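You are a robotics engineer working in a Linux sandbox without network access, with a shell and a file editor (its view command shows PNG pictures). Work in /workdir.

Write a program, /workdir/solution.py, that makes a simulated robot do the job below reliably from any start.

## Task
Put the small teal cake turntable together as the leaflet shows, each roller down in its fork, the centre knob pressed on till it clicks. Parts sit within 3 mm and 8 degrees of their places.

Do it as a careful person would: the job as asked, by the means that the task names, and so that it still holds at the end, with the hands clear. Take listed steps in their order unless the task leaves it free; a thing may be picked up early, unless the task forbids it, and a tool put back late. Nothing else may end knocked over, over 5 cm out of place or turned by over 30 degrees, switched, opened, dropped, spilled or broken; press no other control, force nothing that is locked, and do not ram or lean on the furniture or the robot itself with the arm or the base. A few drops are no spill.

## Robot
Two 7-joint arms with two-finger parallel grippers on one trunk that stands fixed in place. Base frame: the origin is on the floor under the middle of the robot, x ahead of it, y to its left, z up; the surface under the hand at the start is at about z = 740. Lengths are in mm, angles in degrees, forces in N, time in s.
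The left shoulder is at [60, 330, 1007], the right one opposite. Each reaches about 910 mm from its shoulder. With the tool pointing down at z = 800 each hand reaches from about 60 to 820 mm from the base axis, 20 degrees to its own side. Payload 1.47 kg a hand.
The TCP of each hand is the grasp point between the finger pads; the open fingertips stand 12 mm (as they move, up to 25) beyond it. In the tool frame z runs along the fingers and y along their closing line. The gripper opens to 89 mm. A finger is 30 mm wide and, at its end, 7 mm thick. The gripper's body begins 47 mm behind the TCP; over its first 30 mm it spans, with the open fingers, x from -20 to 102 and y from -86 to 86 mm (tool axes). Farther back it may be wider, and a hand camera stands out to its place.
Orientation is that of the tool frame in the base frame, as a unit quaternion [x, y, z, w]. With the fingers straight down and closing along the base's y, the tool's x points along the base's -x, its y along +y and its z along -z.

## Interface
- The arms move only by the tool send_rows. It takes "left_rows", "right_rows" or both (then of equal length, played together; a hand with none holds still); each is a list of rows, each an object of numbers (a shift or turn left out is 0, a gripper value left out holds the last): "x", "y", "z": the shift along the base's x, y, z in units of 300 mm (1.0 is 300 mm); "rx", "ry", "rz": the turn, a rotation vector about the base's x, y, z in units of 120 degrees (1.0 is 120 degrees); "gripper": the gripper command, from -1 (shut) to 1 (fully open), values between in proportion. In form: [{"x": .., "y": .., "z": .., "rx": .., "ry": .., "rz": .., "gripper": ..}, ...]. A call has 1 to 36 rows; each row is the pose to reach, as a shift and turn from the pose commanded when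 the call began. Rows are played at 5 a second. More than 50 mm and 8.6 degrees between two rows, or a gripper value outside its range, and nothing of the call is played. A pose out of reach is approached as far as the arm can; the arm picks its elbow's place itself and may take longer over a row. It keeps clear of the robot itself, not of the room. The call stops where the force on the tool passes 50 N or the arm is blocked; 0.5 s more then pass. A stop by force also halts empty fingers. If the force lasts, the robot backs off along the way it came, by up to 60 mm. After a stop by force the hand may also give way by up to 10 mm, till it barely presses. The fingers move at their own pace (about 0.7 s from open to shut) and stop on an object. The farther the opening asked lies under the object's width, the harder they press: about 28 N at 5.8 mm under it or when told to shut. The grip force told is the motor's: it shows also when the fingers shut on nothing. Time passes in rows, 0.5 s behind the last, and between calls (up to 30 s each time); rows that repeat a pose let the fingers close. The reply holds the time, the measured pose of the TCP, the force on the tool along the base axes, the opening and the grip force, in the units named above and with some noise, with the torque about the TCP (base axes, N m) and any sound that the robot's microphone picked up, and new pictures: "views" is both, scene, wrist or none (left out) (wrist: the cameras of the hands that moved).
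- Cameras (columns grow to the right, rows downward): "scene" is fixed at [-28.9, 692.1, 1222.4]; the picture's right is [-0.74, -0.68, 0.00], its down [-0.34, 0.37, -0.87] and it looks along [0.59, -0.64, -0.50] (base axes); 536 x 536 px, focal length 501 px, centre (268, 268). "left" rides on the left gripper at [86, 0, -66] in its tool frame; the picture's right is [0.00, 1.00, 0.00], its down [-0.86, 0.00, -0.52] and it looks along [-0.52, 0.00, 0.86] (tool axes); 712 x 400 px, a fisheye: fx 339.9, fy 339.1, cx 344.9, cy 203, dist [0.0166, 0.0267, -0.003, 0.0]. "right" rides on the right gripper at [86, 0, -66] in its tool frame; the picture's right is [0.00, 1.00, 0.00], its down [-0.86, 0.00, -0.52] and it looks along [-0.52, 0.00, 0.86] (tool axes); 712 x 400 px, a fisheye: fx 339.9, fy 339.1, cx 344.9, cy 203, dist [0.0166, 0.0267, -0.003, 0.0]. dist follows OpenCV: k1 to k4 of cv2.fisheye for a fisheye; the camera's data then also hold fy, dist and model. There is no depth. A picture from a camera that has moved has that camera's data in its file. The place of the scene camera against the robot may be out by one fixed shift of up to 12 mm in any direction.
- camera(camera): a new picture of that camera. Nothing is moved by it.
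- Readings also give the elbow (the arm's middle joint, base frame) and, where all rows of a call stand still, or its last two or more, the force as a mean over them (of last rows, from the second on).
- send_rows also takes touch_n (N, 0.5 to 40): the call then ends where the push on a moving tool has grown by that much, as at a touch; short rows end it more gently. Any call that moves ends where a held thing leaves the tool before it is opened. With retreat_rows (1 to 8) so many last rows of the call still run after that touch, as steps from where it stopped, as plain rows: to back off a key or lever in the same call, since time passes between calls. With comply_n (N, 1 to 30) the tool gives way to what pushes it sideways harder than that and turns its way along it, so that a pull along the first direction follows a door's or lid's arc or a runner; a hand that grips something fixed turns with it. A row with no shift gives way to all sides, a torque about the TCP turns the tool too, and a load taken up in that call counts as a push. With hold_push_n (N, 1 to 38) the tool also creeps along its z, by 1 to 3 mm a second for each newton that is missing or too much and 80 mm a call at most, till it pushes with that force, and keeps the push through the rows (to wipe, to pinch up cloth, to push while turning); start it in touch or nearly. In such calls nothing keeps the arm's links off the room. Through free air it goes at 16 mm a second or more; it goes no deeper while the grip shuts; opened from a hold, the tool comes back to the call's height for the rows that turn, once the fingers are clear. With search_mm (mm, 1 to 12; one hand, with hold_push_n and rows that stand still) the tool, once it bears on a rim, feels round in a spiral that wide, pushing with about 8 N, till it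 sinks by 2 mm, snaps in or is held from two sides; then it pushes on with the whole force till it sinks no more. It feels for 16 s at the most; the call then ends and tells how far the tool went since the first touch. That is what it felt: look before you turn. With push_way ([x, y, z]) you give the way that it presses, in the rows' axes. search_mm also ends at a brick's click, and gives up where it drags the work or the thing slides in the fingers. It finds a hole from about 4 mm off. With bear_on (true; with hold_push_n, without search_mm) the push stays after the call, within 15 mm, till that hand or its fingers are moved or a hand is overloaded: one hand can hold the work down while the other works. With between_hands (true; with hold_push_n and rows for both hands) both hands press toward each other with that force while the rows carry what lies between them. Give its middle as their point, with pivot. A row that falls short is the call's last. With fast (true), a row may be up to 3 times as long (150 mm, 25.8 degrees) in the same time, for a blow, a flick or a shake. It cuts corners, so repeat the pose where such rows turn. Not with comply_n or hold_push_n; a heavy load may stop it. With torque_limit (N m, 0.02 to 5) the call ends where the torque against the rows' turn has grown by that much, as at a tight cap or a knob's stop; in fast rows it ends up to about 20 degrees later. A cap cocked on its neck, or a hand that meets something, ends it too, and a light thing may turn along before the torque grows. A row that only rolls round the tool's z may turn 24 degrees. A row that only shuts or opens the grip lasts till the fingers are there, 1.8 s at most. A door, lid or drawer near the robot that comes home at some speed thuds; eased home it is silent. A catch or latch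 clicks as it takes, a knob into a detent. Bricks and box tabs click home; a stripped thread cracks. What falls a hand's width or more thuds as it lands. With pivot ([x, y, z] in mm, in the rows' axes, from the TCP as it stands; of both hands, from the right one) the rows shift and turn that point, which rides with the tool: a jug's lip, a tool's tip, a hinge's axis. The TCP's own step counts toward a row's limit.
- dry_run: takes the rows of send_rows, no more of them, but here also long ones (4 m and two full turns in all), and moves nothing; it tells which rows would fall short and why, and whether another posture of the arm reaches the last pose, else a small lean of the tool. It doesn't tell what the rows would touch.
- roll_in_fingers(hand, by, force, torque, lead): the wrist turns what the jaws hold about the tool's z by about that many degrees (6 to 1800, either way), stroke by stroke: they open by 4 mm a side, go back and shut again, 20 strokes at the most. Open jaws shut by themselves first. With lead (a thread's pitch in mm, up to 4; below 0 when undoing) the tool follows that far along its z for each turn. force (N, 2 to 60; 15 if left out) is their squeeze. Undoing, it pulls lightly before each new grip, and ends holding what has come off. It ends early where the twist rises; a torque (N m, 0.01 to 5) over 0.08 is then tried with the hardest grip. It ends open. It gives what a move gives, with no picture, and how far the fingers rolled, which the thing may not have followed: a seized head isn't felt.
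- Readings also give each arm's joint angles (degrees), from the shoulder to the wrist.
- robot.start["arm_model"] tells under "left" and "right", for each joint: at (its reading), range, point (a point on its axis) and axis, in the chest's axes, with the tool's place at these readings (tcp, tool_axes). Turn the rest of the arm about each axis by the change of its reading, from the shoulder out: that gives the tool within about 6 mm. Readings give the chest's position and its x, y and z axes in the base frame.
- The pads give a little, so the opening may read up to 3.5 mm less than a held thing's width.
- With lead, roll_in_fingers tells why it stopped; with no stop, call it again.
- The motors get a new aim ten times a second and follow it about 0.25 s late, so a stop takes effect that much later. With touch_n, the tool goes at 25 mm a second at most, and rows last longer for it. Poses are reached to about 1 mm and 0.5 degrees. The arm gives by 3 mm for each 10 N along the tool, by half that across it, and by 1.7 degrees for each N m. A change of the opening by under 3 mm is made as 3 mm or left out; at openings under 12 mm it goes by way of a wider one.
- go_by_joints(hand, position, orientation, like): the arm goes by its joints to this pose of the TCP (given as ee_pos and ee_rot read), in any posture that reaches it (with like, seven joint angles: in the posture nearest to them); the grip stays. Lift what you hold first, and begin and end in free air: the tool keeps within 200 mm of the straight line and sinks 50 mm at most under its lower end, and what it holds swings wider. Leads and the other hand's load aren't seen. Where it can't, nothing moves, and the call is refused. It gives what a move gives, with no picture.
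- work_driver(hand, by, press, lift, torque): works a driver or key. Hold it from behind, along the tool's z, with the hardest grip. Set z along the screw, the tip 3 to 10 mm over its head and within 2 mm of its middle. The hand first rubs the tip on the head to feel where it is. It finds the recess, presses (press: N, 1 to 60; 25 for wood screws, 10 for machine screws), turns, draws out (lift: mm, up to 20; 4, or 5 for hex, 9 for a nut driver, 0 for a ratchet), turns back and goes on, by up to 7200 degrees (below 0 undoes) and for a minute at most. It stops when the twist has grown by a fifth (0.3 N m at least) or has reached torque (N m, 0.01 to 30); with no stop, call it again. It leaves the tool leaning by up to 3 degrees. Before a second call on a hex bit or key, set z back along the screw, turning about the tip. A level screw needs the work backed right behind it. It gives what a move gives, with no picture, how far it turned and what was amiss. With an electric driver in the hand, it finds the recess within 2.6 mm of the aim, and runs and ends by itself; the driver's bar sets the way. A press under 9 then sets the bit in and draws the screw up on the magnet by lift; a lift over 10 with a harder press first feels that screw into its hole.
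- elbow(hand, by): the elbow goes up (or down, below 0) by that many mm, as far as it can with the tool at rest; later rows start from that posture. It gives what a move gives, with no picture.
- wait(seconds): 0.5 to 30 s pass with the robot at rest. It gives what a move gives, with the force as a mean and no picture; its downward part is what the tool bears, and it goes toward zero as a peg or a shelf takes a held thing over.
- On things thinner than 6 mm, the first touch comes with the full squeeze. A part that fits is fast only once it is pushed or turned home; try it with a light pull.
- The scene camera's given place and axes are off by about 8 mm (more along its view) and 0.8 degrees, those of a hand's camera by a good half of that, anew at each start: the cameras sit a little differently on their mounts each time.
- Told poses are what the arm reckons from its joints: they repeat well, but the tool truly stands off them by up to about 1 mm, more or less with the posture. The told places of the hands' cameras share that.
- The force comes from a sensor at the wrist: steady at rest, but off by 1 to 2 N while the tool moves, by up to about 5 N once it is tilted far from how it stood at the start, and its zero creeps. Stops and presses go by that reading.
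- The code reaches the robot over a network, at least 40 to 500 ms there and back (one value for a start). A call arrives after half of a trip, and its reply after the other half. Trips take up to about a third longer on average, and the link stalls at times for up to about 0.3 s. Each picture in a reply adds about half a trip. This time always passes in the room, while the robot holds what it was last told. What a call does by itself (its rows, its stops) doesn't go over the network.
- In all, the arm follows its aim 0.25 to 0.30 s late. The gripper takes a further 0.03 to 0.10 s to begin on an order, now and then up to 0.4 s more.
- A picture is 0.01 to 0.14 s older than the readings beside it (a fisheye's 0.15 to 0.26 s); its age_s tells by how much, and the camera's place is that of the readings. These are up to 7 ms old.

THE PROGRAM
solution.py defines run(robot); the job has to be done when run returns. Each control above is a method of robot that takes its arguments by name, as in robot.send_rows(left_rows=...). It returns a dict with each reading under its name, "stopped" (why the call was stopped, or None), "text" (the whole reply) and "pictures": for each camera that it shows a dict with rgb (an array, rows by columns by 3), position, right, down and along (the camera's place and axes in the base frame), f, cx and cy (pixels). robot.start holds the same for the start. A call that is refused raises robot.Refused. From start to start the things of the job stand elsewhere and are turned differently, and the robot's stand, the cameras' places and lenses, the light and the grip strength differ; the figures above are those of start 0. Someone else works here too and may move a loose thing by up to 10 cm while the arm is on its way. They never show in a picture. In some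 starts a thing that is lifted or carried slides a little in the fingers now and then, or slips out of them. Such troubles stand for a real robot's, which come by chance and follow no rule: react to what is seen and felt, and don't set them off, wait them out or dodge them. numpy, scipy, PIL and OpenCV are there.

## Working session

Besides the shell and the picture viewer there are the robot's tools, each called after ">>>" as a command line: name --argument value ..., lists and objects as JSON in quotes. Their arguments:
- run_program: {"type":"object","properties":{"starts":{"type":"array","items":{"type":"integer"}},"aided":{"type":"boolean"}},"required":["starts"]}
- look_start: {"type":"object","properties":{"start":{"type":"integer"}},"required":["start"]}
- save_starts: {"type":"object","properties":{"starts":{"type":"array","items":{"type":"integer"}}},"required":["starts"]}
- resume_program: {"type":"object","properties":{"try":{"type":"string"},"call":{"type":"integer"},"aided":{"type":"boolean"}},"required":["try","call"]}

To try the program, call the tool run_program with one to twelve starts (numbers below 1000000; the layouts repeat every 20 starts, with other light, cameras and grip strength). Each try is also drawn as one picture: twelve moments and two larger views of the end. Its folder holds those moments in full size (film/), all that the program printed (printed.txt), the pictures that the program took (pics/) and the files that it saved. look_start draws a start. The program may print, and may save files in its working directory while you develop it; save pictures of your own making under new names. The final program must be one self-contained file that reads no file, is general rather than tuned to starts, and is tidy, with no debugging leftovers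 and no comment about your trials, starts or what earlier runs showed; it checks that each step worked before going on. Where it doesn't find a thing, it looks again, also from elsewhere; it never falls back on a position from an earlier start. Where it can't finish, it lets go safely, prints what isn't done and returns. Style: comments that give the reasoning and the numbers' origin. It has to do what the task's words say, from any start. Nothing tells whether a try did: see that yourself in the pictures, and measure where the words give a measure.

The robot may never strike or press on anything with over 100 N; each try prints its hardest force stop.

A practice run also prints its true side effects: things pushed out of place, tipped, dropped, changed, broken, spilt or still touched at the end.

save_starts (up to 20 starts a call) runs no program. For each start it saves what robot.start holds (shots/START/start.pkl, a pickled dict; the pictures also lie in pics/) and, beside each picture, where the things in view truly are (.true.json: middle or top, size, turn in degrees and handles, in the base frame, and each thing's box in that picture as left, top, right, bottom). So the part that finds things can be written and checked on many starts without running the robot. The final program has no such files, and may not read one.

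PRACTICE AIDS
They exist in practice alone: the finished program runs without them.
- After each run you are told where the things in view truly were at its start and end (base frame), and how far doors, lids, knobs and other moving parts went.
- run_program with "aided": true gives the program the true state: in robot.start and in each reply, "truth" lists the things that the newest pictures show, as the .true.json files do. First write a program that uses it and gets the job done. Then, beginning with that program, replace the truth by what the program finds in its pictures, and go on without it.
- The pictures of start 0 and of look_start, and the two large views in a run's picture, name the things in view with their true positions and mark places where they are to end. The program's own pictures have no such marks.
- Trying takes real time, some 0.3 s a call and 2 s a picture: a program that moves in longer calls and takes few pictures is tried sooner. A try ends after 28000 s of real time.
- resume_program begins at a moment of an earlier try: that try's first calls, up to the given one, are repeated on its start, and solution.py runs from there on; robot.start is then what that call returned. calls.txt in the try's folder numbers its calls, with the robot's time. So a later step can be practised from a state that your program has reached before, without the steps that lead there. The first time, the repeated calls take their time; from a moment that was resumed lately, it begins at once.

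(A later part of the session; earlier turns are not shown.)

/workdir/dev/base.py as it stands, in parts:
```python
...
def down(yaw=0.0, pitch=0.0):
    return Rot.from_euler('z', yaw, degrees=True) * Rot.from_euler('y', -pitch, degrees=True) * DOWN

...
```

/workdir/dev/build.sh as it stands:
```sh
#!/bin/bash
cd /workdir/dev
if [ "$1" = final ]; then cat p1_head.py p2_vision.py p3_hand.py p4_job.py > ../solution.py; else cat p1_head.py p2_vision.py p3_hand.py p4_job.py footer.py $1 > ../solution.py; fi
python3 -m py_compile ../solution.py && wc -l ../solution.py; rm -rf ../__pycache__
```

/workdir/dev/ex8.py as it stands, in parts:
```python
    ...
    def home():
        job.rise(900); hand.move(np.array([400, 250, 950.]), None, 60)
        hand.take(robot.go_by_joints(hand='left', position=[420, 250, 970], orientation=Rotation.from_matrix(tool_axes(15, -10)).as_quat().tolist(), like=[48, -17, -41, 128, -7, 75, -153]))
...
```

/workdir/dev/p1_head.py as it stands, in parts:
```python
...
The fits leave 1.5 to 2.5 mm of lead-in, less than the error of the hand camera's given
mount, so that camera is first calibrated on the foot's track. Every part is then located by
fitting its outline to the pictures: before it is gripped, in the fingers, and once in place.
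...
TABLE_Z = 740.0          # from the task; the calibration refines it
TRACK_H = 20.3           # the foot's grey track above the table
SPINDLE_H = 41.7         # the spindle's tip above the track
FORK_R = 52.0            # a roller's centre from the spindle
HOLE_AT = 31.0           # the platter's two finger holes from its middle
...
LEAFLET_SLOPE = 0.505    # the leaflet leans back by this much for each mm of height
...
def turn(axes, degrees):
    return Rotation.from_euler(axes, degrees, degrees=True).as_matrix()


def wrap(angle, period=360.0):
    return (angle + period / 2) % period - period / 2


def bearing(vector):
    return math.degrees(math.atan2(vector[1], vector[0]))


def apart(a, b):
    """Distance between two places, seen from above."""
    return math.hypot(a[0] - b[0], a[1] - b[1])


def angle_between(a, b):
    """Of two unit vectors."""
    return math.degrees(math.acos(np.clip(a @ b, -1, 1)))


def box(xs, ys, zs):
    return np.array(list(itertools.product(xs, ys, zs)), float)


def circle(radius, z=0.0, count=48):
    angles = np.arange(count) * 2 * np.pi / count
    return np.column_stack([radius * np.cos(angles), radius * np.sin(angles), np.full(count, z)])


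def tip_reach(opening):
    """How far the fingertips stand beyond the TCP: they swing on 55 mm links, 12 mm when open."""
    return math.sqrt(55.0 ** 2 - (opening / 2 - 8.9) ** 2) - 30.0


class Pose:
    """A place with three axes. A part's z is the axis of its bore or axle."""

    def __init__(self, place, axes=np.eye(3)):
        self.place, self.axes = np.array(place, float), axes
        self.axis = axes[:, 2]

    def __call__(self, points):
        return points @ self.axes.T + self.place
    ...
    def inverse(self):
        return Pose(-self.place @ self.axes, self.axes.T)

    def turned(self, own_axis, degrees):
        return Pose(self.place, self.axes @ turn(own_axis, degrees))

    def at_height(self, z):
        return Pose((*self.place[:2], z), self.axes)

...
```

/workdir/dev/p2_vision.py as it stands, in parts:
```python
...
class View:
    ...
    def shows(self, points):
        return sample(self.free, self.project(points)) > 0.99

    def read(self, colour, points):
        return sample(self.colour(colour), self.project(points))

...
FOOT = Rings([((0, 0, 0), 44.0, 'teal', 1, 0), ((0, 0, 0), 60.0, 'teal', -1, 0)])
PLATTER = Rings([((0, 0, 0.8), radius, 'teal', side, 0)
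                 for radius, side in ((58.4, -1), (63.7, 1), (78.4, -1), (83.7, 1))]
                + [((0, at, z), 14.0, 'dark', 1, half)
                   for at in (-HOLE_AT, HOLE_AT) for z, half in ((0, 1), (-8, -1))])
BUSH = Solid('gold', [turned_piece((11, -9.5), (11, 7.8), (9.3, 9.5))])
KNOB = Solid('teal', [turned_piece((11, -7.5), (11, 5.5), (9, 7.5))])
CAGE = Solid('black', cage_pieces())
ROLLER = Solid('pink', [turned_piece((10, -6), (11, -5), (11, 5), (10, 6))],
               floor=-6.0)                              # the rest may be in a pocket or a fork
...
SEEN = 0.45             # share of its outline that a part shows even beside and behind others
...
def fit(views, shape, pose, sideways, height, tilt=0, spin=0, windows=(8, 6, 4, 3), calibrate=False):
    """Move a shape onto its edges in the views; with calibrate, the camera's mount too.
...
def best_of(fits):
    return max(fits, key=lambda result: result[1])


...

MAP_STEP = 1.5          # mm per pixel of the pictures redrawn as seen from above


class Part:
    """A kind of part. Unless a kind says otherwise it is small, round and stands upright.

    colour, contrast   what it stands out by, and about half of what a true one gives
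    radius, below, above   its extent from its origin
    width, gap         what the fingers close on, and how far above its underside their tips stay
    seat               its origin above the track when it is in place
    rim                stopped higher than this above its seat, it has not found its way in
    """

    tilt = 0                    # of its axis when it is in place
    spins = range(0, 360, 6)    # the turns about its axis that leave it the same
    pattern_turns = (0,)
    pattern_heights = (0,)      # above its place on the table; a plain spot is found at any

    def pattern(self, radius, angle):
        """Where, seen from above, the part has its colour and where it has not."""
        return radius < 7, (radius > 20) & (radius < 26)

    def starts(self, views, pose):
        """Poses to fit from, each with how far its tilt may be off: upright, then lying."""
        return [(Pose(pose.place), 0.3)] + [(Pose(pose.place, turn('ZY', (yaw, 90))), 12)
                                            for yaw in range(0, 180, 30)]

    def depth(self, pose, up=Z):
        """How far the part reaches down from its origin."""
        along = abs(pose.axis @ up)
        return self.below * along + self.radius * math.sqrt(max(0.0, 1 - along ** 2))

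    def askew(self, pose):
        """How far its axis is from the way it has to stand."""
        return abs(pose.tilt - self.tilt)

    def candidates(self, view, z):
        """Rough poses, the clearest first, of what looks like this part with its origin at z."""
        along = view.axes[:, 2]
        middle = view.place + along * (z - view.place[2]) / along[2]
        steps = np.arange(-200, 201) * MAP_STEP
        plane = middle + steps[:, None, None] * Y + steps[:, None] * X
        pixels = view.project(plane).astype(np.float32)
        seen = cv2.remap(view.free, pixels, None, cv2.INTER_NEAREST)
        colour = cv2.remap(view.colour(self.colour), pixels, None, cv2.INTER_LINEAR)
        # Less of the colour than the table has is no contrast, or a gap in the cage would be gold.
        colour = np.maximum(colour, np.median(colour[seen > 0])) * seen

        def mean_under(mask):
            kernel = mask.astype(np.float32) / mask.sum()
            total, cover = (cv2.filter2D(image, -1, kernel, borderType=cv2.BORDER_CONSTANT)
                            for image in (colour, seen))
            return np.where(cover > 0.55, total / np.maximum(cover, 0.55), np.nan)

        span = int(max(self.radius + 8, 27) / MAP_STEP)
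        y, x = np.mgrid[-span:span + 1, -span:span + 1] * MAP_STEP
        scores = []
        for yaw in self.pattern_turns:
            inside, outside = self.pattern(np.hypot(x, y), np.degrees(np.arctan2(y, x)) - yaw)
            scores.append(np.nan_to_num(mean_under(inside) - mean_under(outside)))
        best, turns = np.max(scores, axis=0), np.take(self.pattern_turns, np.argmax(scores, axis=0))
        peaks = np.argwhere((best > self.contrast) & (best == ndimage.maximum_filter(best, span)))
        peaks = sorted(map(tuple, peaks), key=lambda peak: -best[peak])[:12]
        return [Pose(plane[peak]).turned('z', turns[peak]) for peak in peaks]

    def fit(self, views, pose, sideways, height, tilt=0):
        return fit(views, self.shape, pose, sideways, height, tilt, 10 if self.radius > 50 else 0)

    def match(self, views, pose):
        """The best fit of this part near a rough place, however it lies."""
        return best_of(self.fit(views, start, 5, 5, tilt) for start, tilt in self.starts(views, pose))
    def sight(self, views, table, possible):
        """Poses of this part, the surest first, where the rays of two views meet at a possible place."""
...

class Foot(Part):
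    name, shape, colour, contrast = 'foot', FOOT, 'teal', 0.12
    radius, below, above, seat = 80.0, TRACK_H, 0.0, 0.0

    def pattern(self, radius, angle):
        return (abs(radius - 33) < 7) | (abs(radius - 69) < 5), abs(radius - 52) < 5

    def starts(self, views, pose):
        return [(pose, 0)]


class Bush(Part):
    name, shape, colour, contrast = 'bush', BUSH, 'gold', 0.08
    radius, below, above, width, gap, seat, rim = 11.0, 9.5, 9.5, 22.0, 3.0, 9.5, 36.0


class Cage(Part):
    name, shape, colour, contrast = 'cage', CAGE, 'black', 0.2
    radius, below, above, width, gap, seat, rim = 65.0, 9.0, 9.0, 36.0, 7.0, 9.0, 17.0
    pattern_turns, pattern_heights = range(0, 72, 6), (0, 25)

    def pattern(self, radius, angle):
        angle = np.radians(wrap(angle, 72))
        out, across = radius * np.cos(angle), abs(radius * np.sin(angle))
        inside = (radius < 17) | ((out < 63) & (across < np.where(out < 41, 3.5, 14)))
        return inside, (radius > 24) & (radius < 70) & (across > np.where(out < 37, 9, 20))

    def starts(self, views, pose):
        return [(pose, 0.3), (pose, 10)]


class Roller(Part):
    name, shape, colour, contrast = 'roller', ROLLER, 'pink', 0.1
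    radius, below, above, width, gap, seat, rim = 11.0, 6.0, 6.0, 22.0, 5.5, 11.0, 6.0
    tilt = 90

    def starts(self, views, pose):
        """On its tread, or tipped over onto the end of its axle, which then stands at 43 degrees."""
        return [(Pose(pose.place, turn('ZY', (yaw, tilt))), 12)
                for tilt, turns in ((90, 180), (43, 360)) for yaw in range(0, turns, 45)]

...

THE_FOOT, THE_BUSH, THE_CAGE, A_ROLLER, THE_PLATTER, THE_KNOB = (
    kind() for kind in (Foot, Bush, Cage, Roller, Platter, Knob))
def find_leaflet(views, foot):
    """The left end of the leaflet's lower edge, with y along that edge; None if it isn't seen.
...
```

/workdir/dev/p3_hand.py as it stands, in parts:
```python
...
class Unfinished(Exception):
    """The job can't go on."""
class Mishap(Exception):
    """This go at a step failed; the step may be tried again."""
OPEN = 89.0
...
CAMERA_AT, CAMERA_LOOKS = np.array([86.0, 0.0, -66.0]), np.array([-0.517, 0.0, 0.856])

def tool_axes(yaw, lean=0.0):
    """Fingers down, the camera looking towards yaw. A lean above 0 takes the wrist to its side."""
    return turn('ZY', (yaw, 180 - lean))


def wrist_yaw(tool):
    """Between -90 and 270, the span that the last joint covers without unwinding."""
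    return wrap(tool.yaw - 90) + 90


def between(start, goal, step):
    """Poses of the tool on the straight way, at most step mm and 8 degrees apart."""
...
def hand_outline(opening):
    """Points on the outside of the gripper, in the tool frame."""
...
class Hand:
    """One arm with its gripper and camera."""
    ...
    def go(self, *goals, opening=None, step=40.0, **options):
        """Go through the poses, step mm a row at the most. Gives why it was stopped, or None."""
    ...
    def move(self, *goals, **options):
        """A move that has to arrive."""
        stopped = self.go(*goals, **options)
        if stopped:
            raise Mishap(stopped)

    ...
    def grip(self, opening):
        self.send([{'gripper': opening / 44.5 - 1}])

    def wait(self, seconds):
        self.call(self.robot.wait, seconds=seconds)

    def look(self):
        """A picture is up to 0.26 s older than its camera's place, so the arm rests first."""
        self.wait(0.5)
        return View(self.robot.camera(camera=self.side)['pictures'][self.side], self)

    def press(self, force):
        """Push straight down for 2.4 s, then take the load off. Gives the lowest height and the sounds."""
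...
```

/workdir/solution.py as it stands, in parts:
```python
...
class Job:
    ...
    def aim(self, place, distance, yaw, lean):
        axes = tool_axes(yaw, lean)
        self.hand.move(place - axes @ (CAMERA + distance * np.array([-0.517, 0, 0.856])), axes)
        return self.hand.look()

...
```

```bash
cd /workdir/dev; python3 - <<'EOF'
s=open('p2_vision.py').read()
a=s.index('class Part:'); b=s.index('    def candidates(self, view, z):')
s=s[:a]+'''class Part:
    """A kind of part. Unless a kind says otherwise it is small, round and stands upright.

    colour, contrast       what it stands out by, and about half of what a true one gives
    radius, below, above   its extent from its origin
    width, gap             what the fingers close on, and their tips' height above its underside
    seat                   its origin above the track when it is in place
    rim                    stopped higher than this above its seat, it has not found its way in
    push, thumb            the force that takes it home, and the opening for pressing on its top
    """

    tilt = 0                    # of its axis when it is in place
    spins = range(0, 360, 10)   # the turns about its axis at which the fingers fit it
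    # The tool's lean, and the part's place across the fingers' width: leaning fingers reach
    # deep enough with their lower corner only, and beside another thing they have to stand aside.
    holds = ((0, 0), (0, 7), (0, -7), (10, 6), (18, 8), (25, 8), (-12, -7))
    pattern_turns = (0,)
    pattern_heights = (0,)      # above its place on the table; a plain spot is found at any

    def depth(self, pose, up=Z):
        """How far the part reaches down from its origin."""
        along = abs(pose.axis @ up)
        return self.below * along + self.radius * math.sqrt(max(0.0, 1 - along ** 2))

    def askew(self, pose):
        return abs(pose.tilt - self.tilt) > 12

    def posts(self, pose):
        """The part as upright cylinders that the hand has to miss: place, radius, top."""
        return [(pose.place, self.radius, pose.place[2] + self.depth(pose) + self.above - self.below)]

    def outline(self):
        """Points on its faces, too close together for the spindle to pass unnoticed."""
        radii = np.linspace(0, self.radius, 2 + int(self.radius / 20))
        return np.vstack([circle(r, z, 1 + int(r / 2)) for r in radii for z in (-self.below, self.above)])

    def grips(self, pose):
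        """For each way to hold the part, the poses of the tool that take it so."""
        holds, gap = self.holds, self.gap
        if pose.tilt < 25:
            frames = [pose.turned('z', spin) for spin in self.spins]
        else:       # the fingers close level, across the axis
            yaws = self.spins if pose.tilt > 155 else bearing(pose.axis) + np.array([0, 180])
            frames = [Pose(pose.place).turned('z', yaw) for yaw in yaws]
            if self.askew(pose):
                holds, gap = TURNING_HOLDS, 2.5
        depth = self.depth(pose, frames[0].axis) - gap
        return [[frame @ grip_pose(lean, offset, depth, self.width) for frame in frames]
                for lean, offset in holds]

    def pattern(self, radius, angle):
        """Where, seen from above, the part has its colour and where it has not."""
        return radius < 7, (radius > 20) & (radius < 26)

    def starts(self, views, pose):
        """Poses to fit from, each with how far its tilt may be off: upright, then lying."""
        return [(Pose(pose.place), 0.3)] + [(Pose(pose.place, turn('ZY', (yaw, 90))), 12)
                                            for yaw in range(0, 180, 30)]

'''+s[b:]
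s=s.replace('''MAP_STEP = 1.5          # mm per pixel of the pictures redrawn as seen from above
''','''MAP_STEP = 1.5          # mm per pixel of the pictures redrawn as seen from above
TURNING_HOLDS = ((20, -1), (-50, -6), (0, 0), (0, 7), (0, -7))     # to stand a fallen part up
''')
a=s.index('class Foot(Part):'); b=s.index('THE_FOOT, THE_BUSH')
s=s[:a]+'''class Foot(Part):
    name, shape, colour, contrast = 'foot', FOOT, 'teal', 0.12
    radius, below, above = 80.0, TRACK_H, 0.0

    def posts(self, pose):
        return super().posts(pose) + [(pose.place, 6.0, pose.place[2] + SPINDLE_H)]

    def pattern(self, radius, angle):
        return (abs(radius - 33) < 7) | (abs(radius - 69) < 5), abs(radius - 52) < 5

    def starts(self, views, pose):
        return [(pose, 0)]


class Bush(Part):
    name, shape, colour, contrast = 'bush', BUSH, 'gold', 0.08
    radius, below, above, width, gap = 11.0, 9.5, 9.5, 22.0, 3.0
    seat, rim, push, thumb = 9.5, 36.0, 25.0, 14.0


class Cage(Part):
    """Taken by its hub, above the arms."""

    name, shape, colour, contrast = 'cage', CAGE, 'black', 0.2
    radius, below, above, width, gap = 65.0, 9.0, 9.0, 36.0, 7.0
    seat, rim, push, thumb = 9.0, 17.0, 30.0, 24.0
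    pattern_turns, pattern_heights = range(0, 72, 6), (0, 25)

    def forks(self, pose):
        """The poses of the five rollers in it."""
        return [pose.turned('z', 72 * k) @ Pose((FORK_R, 0, 2), turn('y', 90)) for k in range(5)]

    def posts(self, pose):
        return [(pose.place, 18.0, pose.place[2] + 9)] + [(fork.place, 19.0, fork.place[2] + 11)
                                                          for fork in self.forks(pose)]

    def pattern(self, radius, angle):
        angle = np.radians(wrap(angle, 72))
        out, across = radius * np.cos(angle), abs(radius * np.sin(angle))
        inside = (radius < 17) | ((out < 63) & (across < np.where(out < 41, 3.5, 14)))
        return inside, (radius > 24) & (radius < 70) & (across > np.where(out < 37, 9, 20))

    def starts(self, views, pose):
        return [(pose, 0.3), (pose, 10)]


class Roller(Part):
    """Taken by its tread, so high that the fingertips clear the holder and the fork's cheeks."""

    name, shape, colour, contrast = 'roller', ROLLER, 'pink', 0.1
    radius, below, above, width, gap = 11.0, 6.0, 6.0, 22.0, 5.5
    seat, rim, push, thumb = 11.0, 7.0, 5.0, 0.0
    tilt = 90

    def starts(self, views, pose):
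        """On its tread, or tipped over onto the end of its axle, which then stands at 43 degrees."""
        return [(Pose(pose.place, turn('ZY', (yaw, tilt))), 12)
                for tilt, turns in ((90, 180), (43, 360)) for yaw in range(0, turns, 45)]


class Platter(Part):
    """The 30 mm fingers are wider than its finger holes, so they lean and dip one corner in."""

    name, shape, colour, contrast = 'platter', PLATTER, 'teal', 0.08
    radius, below, above, width, gap = 95.0, 18.0, 1.0, 34.0, 13.5
    seat, rim, push, thumb = 30.7, 16.0, 10.0, 14.0
    spins, holds = (0, 180), ((-35, -13.7),)
    pattern_heights = (0, 14, 28, 42)

    def pattern(self, radius, angle):
        from_ring = np.minimum(abs(radius - 61), abs(radius - 81))
        return from_ring < 2, (from_ring > 5) & (from_ring < 10)

    def starts(self, views, pose):
        """The rings don't tell where the finger holes are, so go round and look for the dark."""
        ring = Pose(pose.place)(circle(HOLE_AT, -4, 180))
        dark = sum(view.read('dark', ring) * view.shows(ring) for view in views)
        seen = sum(view.shows(ring) for view in views)
        dark = (dark[:90] + dark[90:]) / np.maximum(seen[:90] + seen[90:], 1)
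        holes = 2 * np.argmax(ndimage.gaussian_filter1d(np.where(dark, dark, dark.min()), 6, mode='wrap'))
        return [(Pose(pose.place).turned('z', holes - 90), 5)]


class Knob(Part):
    """Its snap takes up to about 35 N."""

    name, shape, colour, contrast = 'knob', KNOB, 'teal', 0.15
    radius, below, above, width, gap = 11.0, 7.5, 7.5, 22.0, 3.0
    seat, rim, push, thumb = 39.5, 14.0, 37.0, 0.0


'''+s[b:]
open('p2_vision.py','w').write(s)

s=open('p3_hand.py').read()
a=s.index('def tool_axes'); b=s.index('def wrist_yaw')
ta=s[a:b]; s=s[:a]+s[b:]
open('p3_hand.py','w').write(s)
h=open('p1_head.py').read()
h=h.replace('class Pose:',ta+'class Pose:')
h+='''

def grip_pose(lean, offset, depth, width):
    """The tool's pose for a grip on a part at the origin, offset from the fingers' middle.

    The lowest corner of the 30 mm wide fingertips comes to lie depth under the origin.
    """
    axes = tool_axes(0, lean)
    corner = axes[2] @ (15 * np.sign(lean), 0, tip_reach(width))
    return Pose(-axes @ (offset, 0, (corner + depth - offset * axes[2, 0]) / axes[2, 2]), axes)
'''
open('p1_head.py','w').write(h)
EOF
cat > p4_job.py <<'EOF'


# -------------------------------------------------------------------------------------- bench

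SHOULDER = np.array([60.0, 330.0, 1007.0])      # the left one, whose arm does the work
FOREARM_END = np.array([0.0, 0.0, -247.0])      # the wrist's centre, in the tool frame
# The work's area, from the left end of the leaflet's lower edge: the table's front edge, the back
# wall, and to either side the line beyond which other things stand, with their height.
FRONT, WALL = -270.0, 121.0
LEFT, LEFT_H, RIGHT, RIGHT_H = 295.0, 130.0, -475.0, 65.0


class Bench:
    """What is known to stand on the table, and how much room that leaves the hand."""

    def __init__(self, foot, leaflet):
        self.table = foot.place[2] - TRACK_H
        self.leaflet = leaflet.at_height(self.table)
        self.poses = {THE_FOOT: [foot], **{part: [] for part in STEPS}}     # as last seen

    @property
    def foot(self):
        return self.poses[THE_FOOT][0]

    def seat(self, part):
        return Pose(self.foot.place + part.seat * Z)

    def note(self, part, pose):
        others = [known for known in self.poses[part] if apart(known.place, pose.place) > 18]
        self.poses[part] = [pose] + (others if part is A_ROLLER else [])

    def forget(self, part, place):
        self.poses[part] = [known for known in self.poses[part] if apart(known.place, place) > 18]

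    def posts(self, but=None):
        """The things as cylinders, without the one whose centre is at the place but."""
        return [post for part, poses in self.poses.items() for pose in poses
                if but is None or np.linalg.norm(pose.place - but) > 6
                for post in part.posts(pose) if but is None or apart(post[0], but) > 6]

    def possible(self, place):
        """Whether a part can be there. The leaflet's drawings show parts too."""
        x, y, z = self.leaflet.inverse()(place)
        return (0 < z < 80 and FRONT - 50 < x < WALL and RIGHT - 70 < y < LEFT + 70
                and (y > 0 or x < LEAFLET_SLOPE * z - 5))

    def room(self, points):
        """The least gap between the points and the tall things: leaflet, wall and the neighbours'."""
        x, y, z = self.leaflet.inverse()(points).T
        return min(np.maximum(0.9 * (LEAFLET_SLOPE * z - x), y).min(), WALL - x.max(),
                   np.maximum(LEFT - y, z - LEFT_H).min(), np.maximum(y - RIGHT, z - RIGHT_H).min())

    def clearance(self, points, posts):
        """The same for all things. Heights are surer than places, so a gap above counts fourfold."""
        gaps = [np.maximum(np.hypot(*(points - place).T[:2]) - radius, 4 * (points[:, 2] - top)).min()
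                for place, radius, top in posts]
        return min(self.room(points), 4 * (points[:, 2].min() - self.table), *gaps)

    def lift_over(self, points, floor):
        """How much higher the points have to be, to pass floor above the table and 10 above things."""
        lifts = [top + 10 - points[np.hypot(*(points - place).T[:2]) < radius + 20, 2].min(initial=np.inf)
                 for place, radius, top in self.posts()]
        return max(0.0, self.table + floor - points[:, 2].min(), *lifts)

    def rested(self, part, pose):
        """The pose made exact where the part stands level on the table, the holder or the turntable."""
        tilt = 90 * round(pose.tilt / 90)
        swing = np.cross(Z, pose.axis)
        swing *= (tilt - pose.tilt) / max(np.linalg.norm(swing), 1e-9)
        level = Pose(pose.place, Rotation.from_rotvec(swing, degrees=True).as_matrix() @ pose.axes)
        grounds = [self.table, self.table + POCKET_H] if part is A_ROLLER else [self.table]
        for ground in grounds:
            z = ground + part.depth(level)
            if abs(pose.tilt - tilt) < 10 and abs(pose.place[2] - z) < 3:
                return level.at_height(z)
        return pose

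    def free_spot(self, part, near):
        """The place on the open table, close to near, with most room for a part and the hand."""
        margin = max(part.radius, 50)
        spots = self.leaflet(box(np.arange(FRONT + margin + 10, -50 - margin, 15),
                                 np.arange(RIGHT + margin + 50, LEFT - margin - 10, 15), (0,)))
        gaps = np.min([np.hypot(*(spots - place).T[:2]) - radius for place, radius, _ in self.posts()], axis=0)
        far = np.hypot(*(spots - near).T[:2])
        return spots[np.argmax(np.minimum(gaps - part.radius, 70) - far / 15)]


# ---------------------------------------------------------------------------------------- job

STEPS = (THE_BUSH, THE_CAGE, A_ROLLER, THE_PLATTER, THE_KNOB)
PARKED = Pose((330, -430, 1060), tool_axes(-30))        # the right hand, clear of the left arm
HOME = Pose((420, 400, 970), tool_axes(15, -10))        # the left hand, high above the table
HOME_JOINTS = [43, -18, -50, 126, -13, 76, -165]        # elbow out and up, the last joint unwound
LEANS = (-55, 25)       # beyond these the gripper's back or its camera comes down to the table
EMPTY_H = 80.0          # empty fingers travel this high, above the finished turntable's 68 mm
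CARRY_H = 24.0          # a part is carried just above the loose ones, so it can't fall far
SEATED = 2.2            # a part this near to its seat is in place; the task allows 3
ROUNDS = 45             # ten do the job where nothing goes wrong


def aimed(place, distance, yaw, lean):
    """The tool's pose that has a place in the middle of the camera's picture."""
    axes = tool_axes(yaw, lean)
    return Pose(place - axes @ (CAMERA_AT + distance * CAMERA_LOOKS), axes)


def upright_lean(part, held):
    """The tool's lean at which a held part stands as it has to. A roller may point either way."""
    lean = 180 + math.degrees(math.atan2(held.axis[0], held.axis[2])) - part.tilt
    return wrap(lean, 180 if part.tilt else 360)


class Job:
    def __init__(self, robot):
        self.robot = robot
        self.hand = Hand(robot, 'left')
        self.bench = None
        self.part = self.held = None    # the part in the fingers, and its pose in the tool frame
        self.due = THE_BUSH             # the first step not yet seen done
        self.mishaps = 0                # since the last progress

    # ---- moving

    def strain(self, tool, outline, posts):
        """How awkward a pose of the tool is. Up to 10 is easy, about 100 is out of the question."""
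        wrist = tool(FOREARM_END) - SHOULDER
        # The last joint has its stop near swing 0, and the elbow has to make up for less. After
        # a mishap another side is favoured, so that the same thing isn't tried again.
        swing = wrist_yaw(tool) - bearing(wrist)
        favoured = (60, 120, 20)[self.mishaps % 3]
        return (abs(swing - favoured) / 25 + max(0, 15 - swing, swing - 225) / 3
                + max(0, np.linalg.norm(wrist) - 665, 270 - np.hypot(*wrist[:2])) ** 2 / 15
                + max(0, -75 - wrist_yaw(tool), wrist_yaw(tool) - 250) * 10
                + max(0, 12 - self.bench.clearance(tool(outline), posts)) ** 2 / 2)

    def easiest(self, tools, opening, but):
        """The least strain among poses of the tool, and that pose. It is to touch the thing at but."""
        outline, posts = hand_outline(opening), self.bench.posts(but)
        return min(((self.strain(tool, outline, posts), tool) for tool in tools), key=lambda pair: pair[0])

    def outline(self, opening=0.0):
        """Points on the hand and on what it holds."""
        points = hand_outline(max(opening, self.hand.opening))
        return np.vstack([points, self.held(self.part.outline())]) if self.part else points

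    def rise(self):
        tool = self.hand.aim
        lift = self.bench.lift_over(tool(self.outline()), CARRY_H if self.part else EMPTY_H)
        if lift > 1:
            self.hand.move(tool + min(lift, 16) * Z, tool + lift * Z, step=16)

    def travel(self, goal, opening=None):
        """Go to a pose: up, across above the things, round the leaflet's edge if need be, and down."""
        bench, start, outline = self.bench, self.hand.aim, self.outline(opening or 0.0)

        def drawn_back(tool):
            return tool + bench.leaflet.axes[:, 0] * min(0, -110 - bench.leaflet.inverse()(tool.place)[0])

        def way_by(*corners):
            way = [start]
            for corner in (*corners, goal):
                way += between(way[-1], corner, 25)
            lifts = [bench.lift_over(tool(outline), CARRY_H if self.part else EMPTY_H) for tool in way]
            # The arm cuts corners, so each height holds from a row before to a row after.
            return [tool + lift * Z for tool, lift in zip(way, ndimage.maximum_filter1d(lifts, 3))]

        ways = [way_by(*map(drawn_back, ends)) for ends in ((), (start,), (goal,), (start, goal))]
        rooms = [min(15, *(bench.room(tool(outline)) for tool in way)) for way in ways]
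        way = next(way for way, room in zip(ways, rooms) if room > max(rooms) - 1)
        self.hand.move(*way, way[-1], goal, opening=opening, step=30)

    def unwind(self):
        """Work near the last joint's stop makes the elbow swing in; bring it back to its place."""
        if not -85 < self.hand.joints[2] < 20:
            self.travel(Pose((370, 300, HOME.place[2]), self.hand.pose.axes))
            self.hand.unwind(HOME, HOME_JOINTS)

    # ---- looking

    def survey(self):
        """Find the foot, calibrate the camera on it, then find the leaflet and the loose parts."""
        hand = self.hand
        Hand(self.robot, 'right').move(PARKED)
        hand.unwind(HOME, HOME_JOINTS)
        for x in (420, 360, 480):
            views = []
            for y in (420, 300, 170, 40, -90):
                hand.move(Pose((x, y, HOME.place[2]), HOME.axes), opening=OPEN)
                views.append(hand.look())
            feet = THE_FOOT.sight(views, TABLE_Z, lambda place: abs(place[2] - TABLE_Z - TRACK_H) < 25)
            if not feet:
                continue
            foot, close = feet[0].at_height(TABLE_Z + TRACK_H), []
            # Only views from several sides and slants tell the mount's shift from its turn.
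            for side in ((190, 0, -5), (190, 70, -28), (190, 140, -25), (210, 140, 0), (190, 70, 12)):
                hand.move(aimed(foot.place, *side))
                close.append(hand.look())
            foot, share = fit(views + close, FOOT, foot, 10, 1, windows=(16, 10, 5, 3), calibrate=True)
            leaflet = find_leaflet(views + close, foot)
            print('calibrated', hand.mount.round(2), show(foot), round(share, 2))
            if leaflet and all(THE_FOOT.fit([view], foot, 0.1, 0.1)[1] > SEEN for view in close):
                self.bench = Bench(foot, leaflet)
                self.notice(views)
                return
            hand.mount = np.zeros(6)
            hand.move(hand.aim.at_height(HOME.place[2]))
        raise Unfinished('the foot and the leaflet were not found')

    def look_at(self, place, distance, turns=(0,)):
        """Pictures of a place from the easiest side, one for each of these turns of the hand."""
        outline, posts = hand_outline(OPEN), self.bench.posts()
        sides = [(lean / 4, [aimed(place, distance, yaw + more, lean) for more in turns])
                 for yaw in range(-45, 200, 15) for lean in (0, 12, 24)]
        _, tools = min(sides, key=lambda side: side[0] + sum(self.strain(t, outline, posts) for t in side[1]))
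        views = []
        for tool in sorted(tools, key=lambda tool: abs(wrist_yaw(tool) - wrist_yaw(self.hand.aim))):
            self.travel(tool, OPEN)
            views.append(self.hand.look())
        return views

    def notice(self, views, wanted=None):
        """Note where the parts still to be fitted are. Gives the poses of the wanted one."""
        bench, seen = self.bench, {}
        for part in {*STEPS[STEPS.index(self.due):], wanted} - {None}:
            seen[part] = [bench.rested(part, pose) for pose in part.sight(views, bench.table, bench.possible)]
            if part is A_ROLLER and self.due is A_ROLLER:
                seen[part] = [pose for pose in seen[part] if not any(
                    np.linalg.norm(pose.place - fork.place) < 5 for fork in self.forks())]
            for pose in reversed(seen[part]):
                bench.note(part, pose)
        return seen[wanted][:5 if wanted is A_ROLLER else 1] if wanted else None

    def guesses(self, part):
        """Where a part may be: where it was last seen, then wherever a search of the table shows it."""
        bench = self.bench
        known = sorted((pose.place for pose in bench.poses[part]), key=lambda place: place[0])
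        yield from known
        spots = bench.leaflet(np.vstack([box((-220, -80), (-440, -270, -100, 70, 230), (0,)), (40, 130, 0)]))
        for spot in sorted(spots, key=lambda spot: apart(spot, known[0] if known else bench.foot.place)):
            for pose in self.notice(self.look_at(spot, 270, (-25, 25)), part):
                yield pose.place

    def find(self, part):
        """The pose of a part, from two close views."""
        for place in self.guesses(part):
            for _ in range(3):
                poses = self.notice(self.look_at(place, 175 + 0.6 * part.radius, (-25, 25)), part)
                if not poses:
                    break
                pose = min(poses, key=lambda pose: apart(pose.place, place))
                if apart(pose.place, place) < 25:
                    print('  found', part.name, show(pose))
                    return pose
                if part is A_ROLLER:
                    self.bench.forget(part, place)
                place = pose.place
            if part is not THE_FOOT:
                self.bench.forget(part, place)
        raise Mishap(f'the {part.name} is nowhere to be seen')

    def forks(self):
        return THE_CAGE.forks(self.bench.poses[THE_CAGE][0].at_height(self.bench.seat(THE_CAGE).place[2]))

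    def on_seat(self, part, seat, view):
        """The pose of a part that is on its seat or has stuck on the way down to it; else None."""
        starts = [seat + lift * Z for lift in np.arange(0, part.rim + 1, 4)]
        if part is THE_CAGE:
            starts = [start.turned('z', yaw) for start in starts for yaw in range(0, 72, 12)]
        if part is THE_PLATTER:
            starts = [part.starts([view], start)[0][0] for start in starts]
        start, _ = best_of(fit([view], part.shape, start, 0.3, 3, 0, 10 * (part.radius > 50), (5,))
                           for start in starts)
        pose, share = part.fit([view], start, 0.4, 3, 3 if part.tilt else 0.3)
        print('  on seat?', part.name, (pose.place - seat.place).round(1), round(pose.yaw), round(share, 2))
        if share < SEEN or apart(pose.place, seat.place) > 3 or pose.place[2] < seat.place[2] - 3:
            return None
        return pose

    def follow(self, view):
        """Follow the turntable by the foot's track, or the platter that hides it. False if it is gone."""
        bench = self.bench
        part = THE_PLATTER if self.due is THE_KNOB else THE_FOOT
        before = bench.poses[part][0]
        pose, share = part.fit([view], before, 4, 0.1)
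        print('  follow', part.name, (pose.place - before.place).round(1), round(share, 2))
        if share < 0.3:     # cage, rollers and fingers may hide more than half of the track
            return False
        bench.note(part, pose)
        bench.note(THE_FOOT, Pose(pose.place).at_height(bench.foot.place[2]))
        return True

    def next_step(self):
        """Look at the turntable. Gives the first part that is not in place, its seat, and its pose
        if it has stuck on its way down there; None when all is done."""
        bench = self.bench
        view, = self.look_at(bench.foot.place + 15 * Z, 220)
        if self.due is THE_PLATTER:
            pose = self.on_seat(THE_PLATTER, bench.seat(THE_PLATTER), view)
            if pose:
                bench.note(THE_PLATTER, pose)
                if pose.place[2] > bench.seat(THE_PLATTER).place[2] + SEATED:
                    return THE_PLATTER, bench.seat(THE_PLATTER), pose
                self.due = THE_KNOB
            elif any(apart(pose.place, bench.foot.place) < 170 for pose in bench.poses[THE_PLATTER]):
                return THE_PLATTER, None, None      # it has fallen on the turntable and hides it
            else:
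                self.due = A_ROLLER                 # they are checked as long as they can be seen
        if not self.follow(view):
            top = self.find(THE_PLATTER if self.due is THE_KNOB else THE_FOOT)
            bench.note(THE_FOOT, Pose(top.place).at_height(bench.table + TRACK_H))
            raise Mishap('the turntable has been moved')
        for part in STEPS[STEPS.index(THE_CAGE if self.due is A_ROLLER else self.due):]:
            self.due = part
            for seat in self.forks() if part is A_ROLLER else [bench.seat(part)]:
                pose = None if part is THE_PLATTER else self.on_seat(part, seat, view)
                if pose and part is not A_ROLLER:
                    bench.note(part, pose)
                if not pose or pose.place[2] > seat.place[2] + SEATED:
                    return part, seat, pose
        return None

    # ---- handling

    def placing(self, part, held, seat):
        """The strain and the tool's pose for putting a held part on a seat."""
        lean = np.clip(upright_lean(part, held), *LEANS)
        yaws = bearing(seat.axis) + np.array([0, 180]) if seat.tilt > 45 else range(-70, 250, 10)
        tools = [Pose(seat.place - axes @ held.place, axes) for axes in (tool_axes(yaw, lean) for yaw in yaws)]
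        return self.easiest(tools, part.width + 10, seat.place)

    def choose_grip(self, part, pose, seat):
        """The part's pose in the tool frame for the grip that is easiest here and at its seat."""
        options = []
        for tools in part.grips(pose):
            for group in [tools] if len(tools) > 2 else [[tool] for tool in tools]:
                strain, tool = self.easiest(group, part.width + 10, pose.place)
                held = tool.inverse() @ pose
                lean = upright_lean(part, held)
                if part.askew(pose) or seat is None:
                    # Let go within 20 degrees of upright, a part settles on its end.
                    strain += max(0, abs(lean - np.clip(lean, *LEANS)) - 20)
                else:
                    strain += self.placing(part, held, seat)[0] + abs(lean) / 4 + abs(held.place[0]) / 2
                options.append((strain, held))
        strain, held = min(options, key=lambda option: option[0])
        print('  grip', round(strain), 'yaw', round(wrist_yaw(pose @ held.inverse())), 'lean', round(upright_lean(part, held)), held.place.round(1))
        return held

    def pick(self, part, pose, seat):
        hand = self.hand
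        held = self.choose_grip(part, pose, seat)
        self.travel(pose @ held.inverse() + 28 * Z, part.width + 10)
        # A last look from the hand's own place cancels the arm's errors, and shows a late move.
        seen, share = part.fit([hand.look()], pose, 2, 0.1)
        print('  last look', (seen.place - pose.place).round(1), round(share, 2))
        if share < SEEN or apart(seen.place, pose.place) > 4:
            raise Mishap(f'the {part.name} is no longer there')
        tool = seen @ held.inverse()
        hand.move(tool + 22 * Z)
        if hand.go(tool, step=4, touch_n=6) and hand.pose.place[2] > tool.place[2] + 2:
            raise Mishap(f'the fingers met something beside the {part.name}')
        hand.grip(part.width - 7)       # the full squeeze begins 5.8 mm under the width
        print('  gripped', hand.opening, (hand.pose.place - tool.place).round(1))
        if not part.width - 4 < hand.opening < part.width + 2:
            raise Mishap(f'the fingers closed to {hand.opening} mm, not on the {part.name}')
        # Closing has drawn the part to the fingers' middle.
        self.part, self.held = part, Pose((hand.pose.inverse()(seen.place)) * (1, 0, 1), held.axes)
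        self.bench.forget(part, pose.place)
        self.rise()

    def release(self):
        """Open the fingers, note where that leaves the part, and rise."""
        part, pose = self.part, self.hand.pose @ self.held
        self.hand.grip(part.width + (8 if part is A_ROLLER else 10))
        self.part = self.held = None
        self.bench.note(part, pose)
        self.rise()

    def set_aside(self):
        """Put the held part down on the open table, as upright as the wrist can turn it."""
        part, hand = self.part, self.hand
        self.rise()
        spot = self.bench.free_spot(part, hand.pose.place)
        _, tool = self.placing(part, self.held, Pose(spot + 20 * Z))
        tool += (self.bench.table - tool(self.outline())[:, 2].min()) * Z
        self.travel(tool + 12 * Z)
        hand.go(tool + -2 * Z, step=3, touch_n=4)
        self.release()

    def check_hold(self, view):
        expected = self.hand.pose @ self.held
        pose, share = self.part.fit([view], expected, 1.5, 1.5, 5)
        shift, swing = np.linalg.norm(pose.place - expected.place), angle_between(pose.axis, expected.axis)
        print('  hold', (self.hand.pose.inverse()(pose.place) - self.held.place).round(1), round(swing, 1), round(share, 2))

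    def insert(self, seat):
        """Bring the held part above its seat, look, feel the way down and push it home."""
        part, hand, bench = self.part, self.hand, self.bench
        _, tool = self.placing(part, self.held, seat)
        for _ in range(2):
            self.travel(tool + (SPINDLE_H + 10 + part.below - part.seat) * Z)
            view, before = hand.look(), bench.foot.place
            self.check_hold(view)
            if part is not THE_PLATTER and not self.follow(view):       # the platter hides the foot
                raise Mishap('the turntable is no longer there')
            tool += bench.foot.place - before
            hand.move(tool + (part.rim + 7) * Z)
            # A roller is let go 3 mm early, where the fingertips still clear the fork's cheeks.
            hand.go(tool + (3 if part is A_ROLLER else -1.5) * Z, step=2, touch_n=6)
            lift = hand.pose.place[2] - tool.place[2]
            print('  lowered', (hand.pose.place - tool.place).round(1), hand.force)
            if lift < part.rim:
                break
        else:
            raise Mishap(f'the {part.name} does not go in')
        if part is THE_KNOB or (part is not A_ROLLER and lift > 1):
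            lowest, text, _ = hand.press(part.push)
            print('  pressed', round(lowest - tool.place[2], 1), (hand.pose.place - tool.place).round(1), 'snap' in text)
        self.release()
        if part is A_ROLLER:
            bench.forget(part, seat.place)

    def press_home(self, part, pose):
        """Press with the fingertips on a part that has stuck on its way down."""
        top = part.posts(pose)[0][2] + tip_reach(part.thumb)
        tools = [Pose(pose.place, tool_axes(yaw)).at_height(top) for yaw in range(-70, 250, 10)]
        _, tool = self.easiest(tools, part.thumb, pose.place)
        self.travel(tool + 25 * Z, part.thumb)
        self.hand.go(tool + -4 * Z, step=2, touch_n=4)
        self.hand.press(part.push)
        self.rise()

    def free_hand(self):
        """After whatever happened, have the fingers empty, clear of the things and well turned."""
        if self.part and self.hand.opening > self.part.width - 4.5:
            self.set_aside()
        elif self.part:
            self.hand.wait(2)       # what has slipped out comes to rest
            pose = self.hand.pose @ self.held
            self.bench.note(self.part, pose.at_height(self.bench.table + self.part.below))
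            self.part = self.held = None
        self.rise()
        self.unwind()

    def assemble(self):
        for _ in range(ROUNDS):
            try:
                self.free_hand()
                step = self.next_step()
                if step is None:
                    return
                part, seat, stuck = step
                print(part.name, 'stuck' if stuck else '', round(self.hand.reply['time']))
                if stuck:
                    self.press_home(part, stuck)
                    continue
                pose = self.find(part)
                self.pick(part, pose, seat)
                if seat and not part.askew(pose):
                    self.insert(seat)
                    self.mishaps = 0
            except Mishap as mishap:
                print(f'Trying again, as {mishap}.')
                self.mishaps += 1
        raise Unfinished('it has been tried often enough')

    def withdraw(self):
        """Leave the hand empty and high above the table."""
        for _ in range(3):
            try:
                self.free_hand()
                return self.travel(HOME, OPEN)
            except Mishap as mishap:
                print(f'Withdrawing again, as {mishap}.')


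def run(robot):
    job = Job(robot)
    try:
        job.survey()
        job.assemble()
        print('The turntable is together.')
    except (Unfinished, Mishap) as reason:
        print('Not fitted:', ', '.join(part.name for part in STEPS[STEPS.index(job.due):]) + f' ({reason}).')
    if job.bench:
        job.withdraw()
EOF
sed -i 's/^HOLDER_H = .*/POCKET_H = 8.0           # a roller in the holder above one on the table/' p1_head.py
cat > footer.py <<'EOF'


# ---- development hooks
import pickle as _pickle, time as _time
np.set_printoptions(precision=2, suppress=True, linewidth=200)
def show(p): return f'[{p.place[0]:.1f} {p.place[1]:.1f} {p.place[2]:.1f} tilt {p.tilt:.0f} to {bearing(p.axis):.0f} yaw {p.yaw:.0f}]'
_run, _look, _call = run, Hand.look, Hand.call
_views, _log = [], []
def _look2(self):
    v = _look(self)
    _views.append(dict(rgb=v.rgb.astype(np.uint8), position=v.place, right=v.axes[:, 0], down=v.axes[:, 1], along=v.axes[:, 2], f=v.focal[0], fy=v.focal[1],
                       cx=v.centre[0], cy=v.centre[1], dist=v.dist, tcp=self.pose.place, quat=Rotation.from_matrix(self.pose.axes).as_quat(), w=self.opening, mount=self.mount.copy(), time=self.reply['time']))
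    _log.append(f'    view {len(_views) - 1}')
    return v
def _call2(self, control, **o):
    try: return _call(self, control, **o)
    finally:
        r = self.reply; rows = o.pop(self.side + '_rows', [])
        if o != {'seconds': 0.5}:
            extra = [l for l in r['text'].split('\n') if not l.startswith(('time', 'left_', 'right_', 'chest', 'left joints', 'right joints', 'stops so'))]
            lean = math.degrees(math.asin(-self.pose.axes[2, 0]))
            _log.append(f"{r['time']:.1f} {self.side[0]} n{len(rows)} {o or ''} at {self.pose.place} yaw {wrist_yaw(self.pose):.0f} lean {lean:.0f} f {self.force} w {self.opening} j {np.round(self.joints).astype(int).tolist()} {' | '.join(extra)}")
_print = print
def print(*a):
    t = ' '.join(map(str, a))
    if not t.startswith(('  ', 'calibrated', 'bush', 'cage', 'roller', 'platter', 'knob')) or 'stuck' in t: _print(t[:170])
    _log.append('## ' + t)
Hand.look, Hand.call = _look2, _call2
def run(robot):
    t0 = _time.process_time()
    try: _run(robot)
    finally:
        _log.append(f'## cpu {_time.process_time() - t0:.0f}')
        _pickle.dump(_views, open('views.pkl', 'wb')); open('log.txt', 'w').write('\n'.join(_log) + '\n')
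EOF
./build.sh
```

```text
1244 ../solution.py
```

```bash
cd /workdir; wc -l dev/p*.py dev/footer.py solution.py; python3 -c "
import ast;ast.parse(open('solution.py').read());print('ok')"
```

```text
   116 dev/p1_head.py
   474 dev/p2_vision.py
   134 dev/p3_hand.py
   486 dev/p4_job.py
    34 dev/footer.py
  1244 solution.py
  2488 total
ok
```

>>> run_program --starts '[0]'

```text
start 0: the program ran to its end; ended at 954 s after 531 calls; force stops 0; side effects: none; picture: runs/020_start0/film.png
truly, at the start (base frame, mm): turntable foot middle [503.0, 128.0, 771.0], turned -84.0 degrees; bronze bush middle [404.0, 7.0, 749.0], turned -75.0 degrees; roller cage middle [487.0, -100.0, 749.0], turned -1.0 degrees; turntable roller middle [623.0, 407.0, 759.0], turned -90.0 degrees; turntable roller middle [623.0, 353.0, 759.0], turned -90.0 degrees; turntable roller middle [622.0, 299.0, 759.0], turned -90.0 degrees; turntable roller middle [681.0, 379.0, 759.0], turned -90.0 degrees; turntable roller middle [680.0, 325.0, 759.0], turned -90.0 degrees; small platter middle [457.0, 342.0, 749.0], turned 100.0 degrees; centre knob middle [485.0, 5.0, 747.0], turned 159.0 degrees; turntable leaflet middle [719.0, 25.0, 883.0], turned -90.0 degrees; cocoa tin middle [382.0, 580.0, 804.0], turned -90.0 degrees; silicone seal middle [545.0, -329.0, 784.0], turned -90.0 degrees; roller holder middle [652.0, 353.0, 746.0], turned -90.0 degrees; nozzle holder middle [545.0, -365.0, 762.0], turned -90.0 degrees; star nozzle middle [545.0, -399.0, 774.0], turned -90.0 degrees
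truly, at the end (base frame, mm): turntable foot middle [504.0, 128.0, 771.0], turned -84.0 degrees; bronze bush middle [504.0, 128.0, 769.0], turned -33.0 degrees; roller cage middle [505.0, 128.0, 769.0], turned 22.0 degrees; turntable roller middle [552.0, 147.0, 771.0], turned 112.0 degrees; turntable roller middle [454.0, 140.0, 771.0], turned 76.0 degrees; turntable roller middle [500.0, 179.0, 771.0], turned -176.0 degrees; turntable roller middle [543.0, -66.0, 751.0], turned -10.0 degrees; turntable roller middle [476.0, 84.0, 771.0], turned -33.0 degrees; small platter middle [457.0, 342.0, 749.0], turned 100.0 degrees; centre knob middle [485.0, 5.0, 747.0], turned 159.0 degrees; cocoa tin middle [382.0, 580.0, 804.0], turned -90.0 degrees; roller holder middle [652.0, 353.0, 746.0], turned -90.0 degrees; nozzle ring middle [435.0, -410.0, 751.0], turned -90.0 degrees; finger grip middle [415.0, -530.0, 753.0], turned -90.0 degrees; choc spread jar middle [622.0, 630.0, 796.0], turned -90.0 degrees; star nozzle middle [545.0, -399.0, 774.0], turned -90.0 degrees
Trying again, as the bush is no longer there.
roller stuck 317
Trying again, as the arm fell short.
Trying again, as the arm fell short.
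Trying again, as the arm fell short.
Trying again, as the arm fell short.
roller stuck 431
roller stuck 447
roller stuck 463
roller stuck 478
roller stuck 494
roller stuck 510
roller stuck 526
roller stuck 542
roller stuck 557
roller stuck 573
roller stuck 590
roller stuck 606
roller stuck 622
roller stuck 638
roller stuck 653
roller stuck 669
roller stuck 685
roller stuck 702
roller stuck 718
roller stuck 734
roller stuck 750
roller stuck 765
roller stuck 781
roller stuck 797
roller stuck 812
roller stuck 828
roller stuck 844
roller stuck 860
roller stuck 876
roller stuck 892
roller stuck 908
roller stuck 923
roller stuck 938
Not fitted: roller, platter, knob (it has been tried often enough).
```

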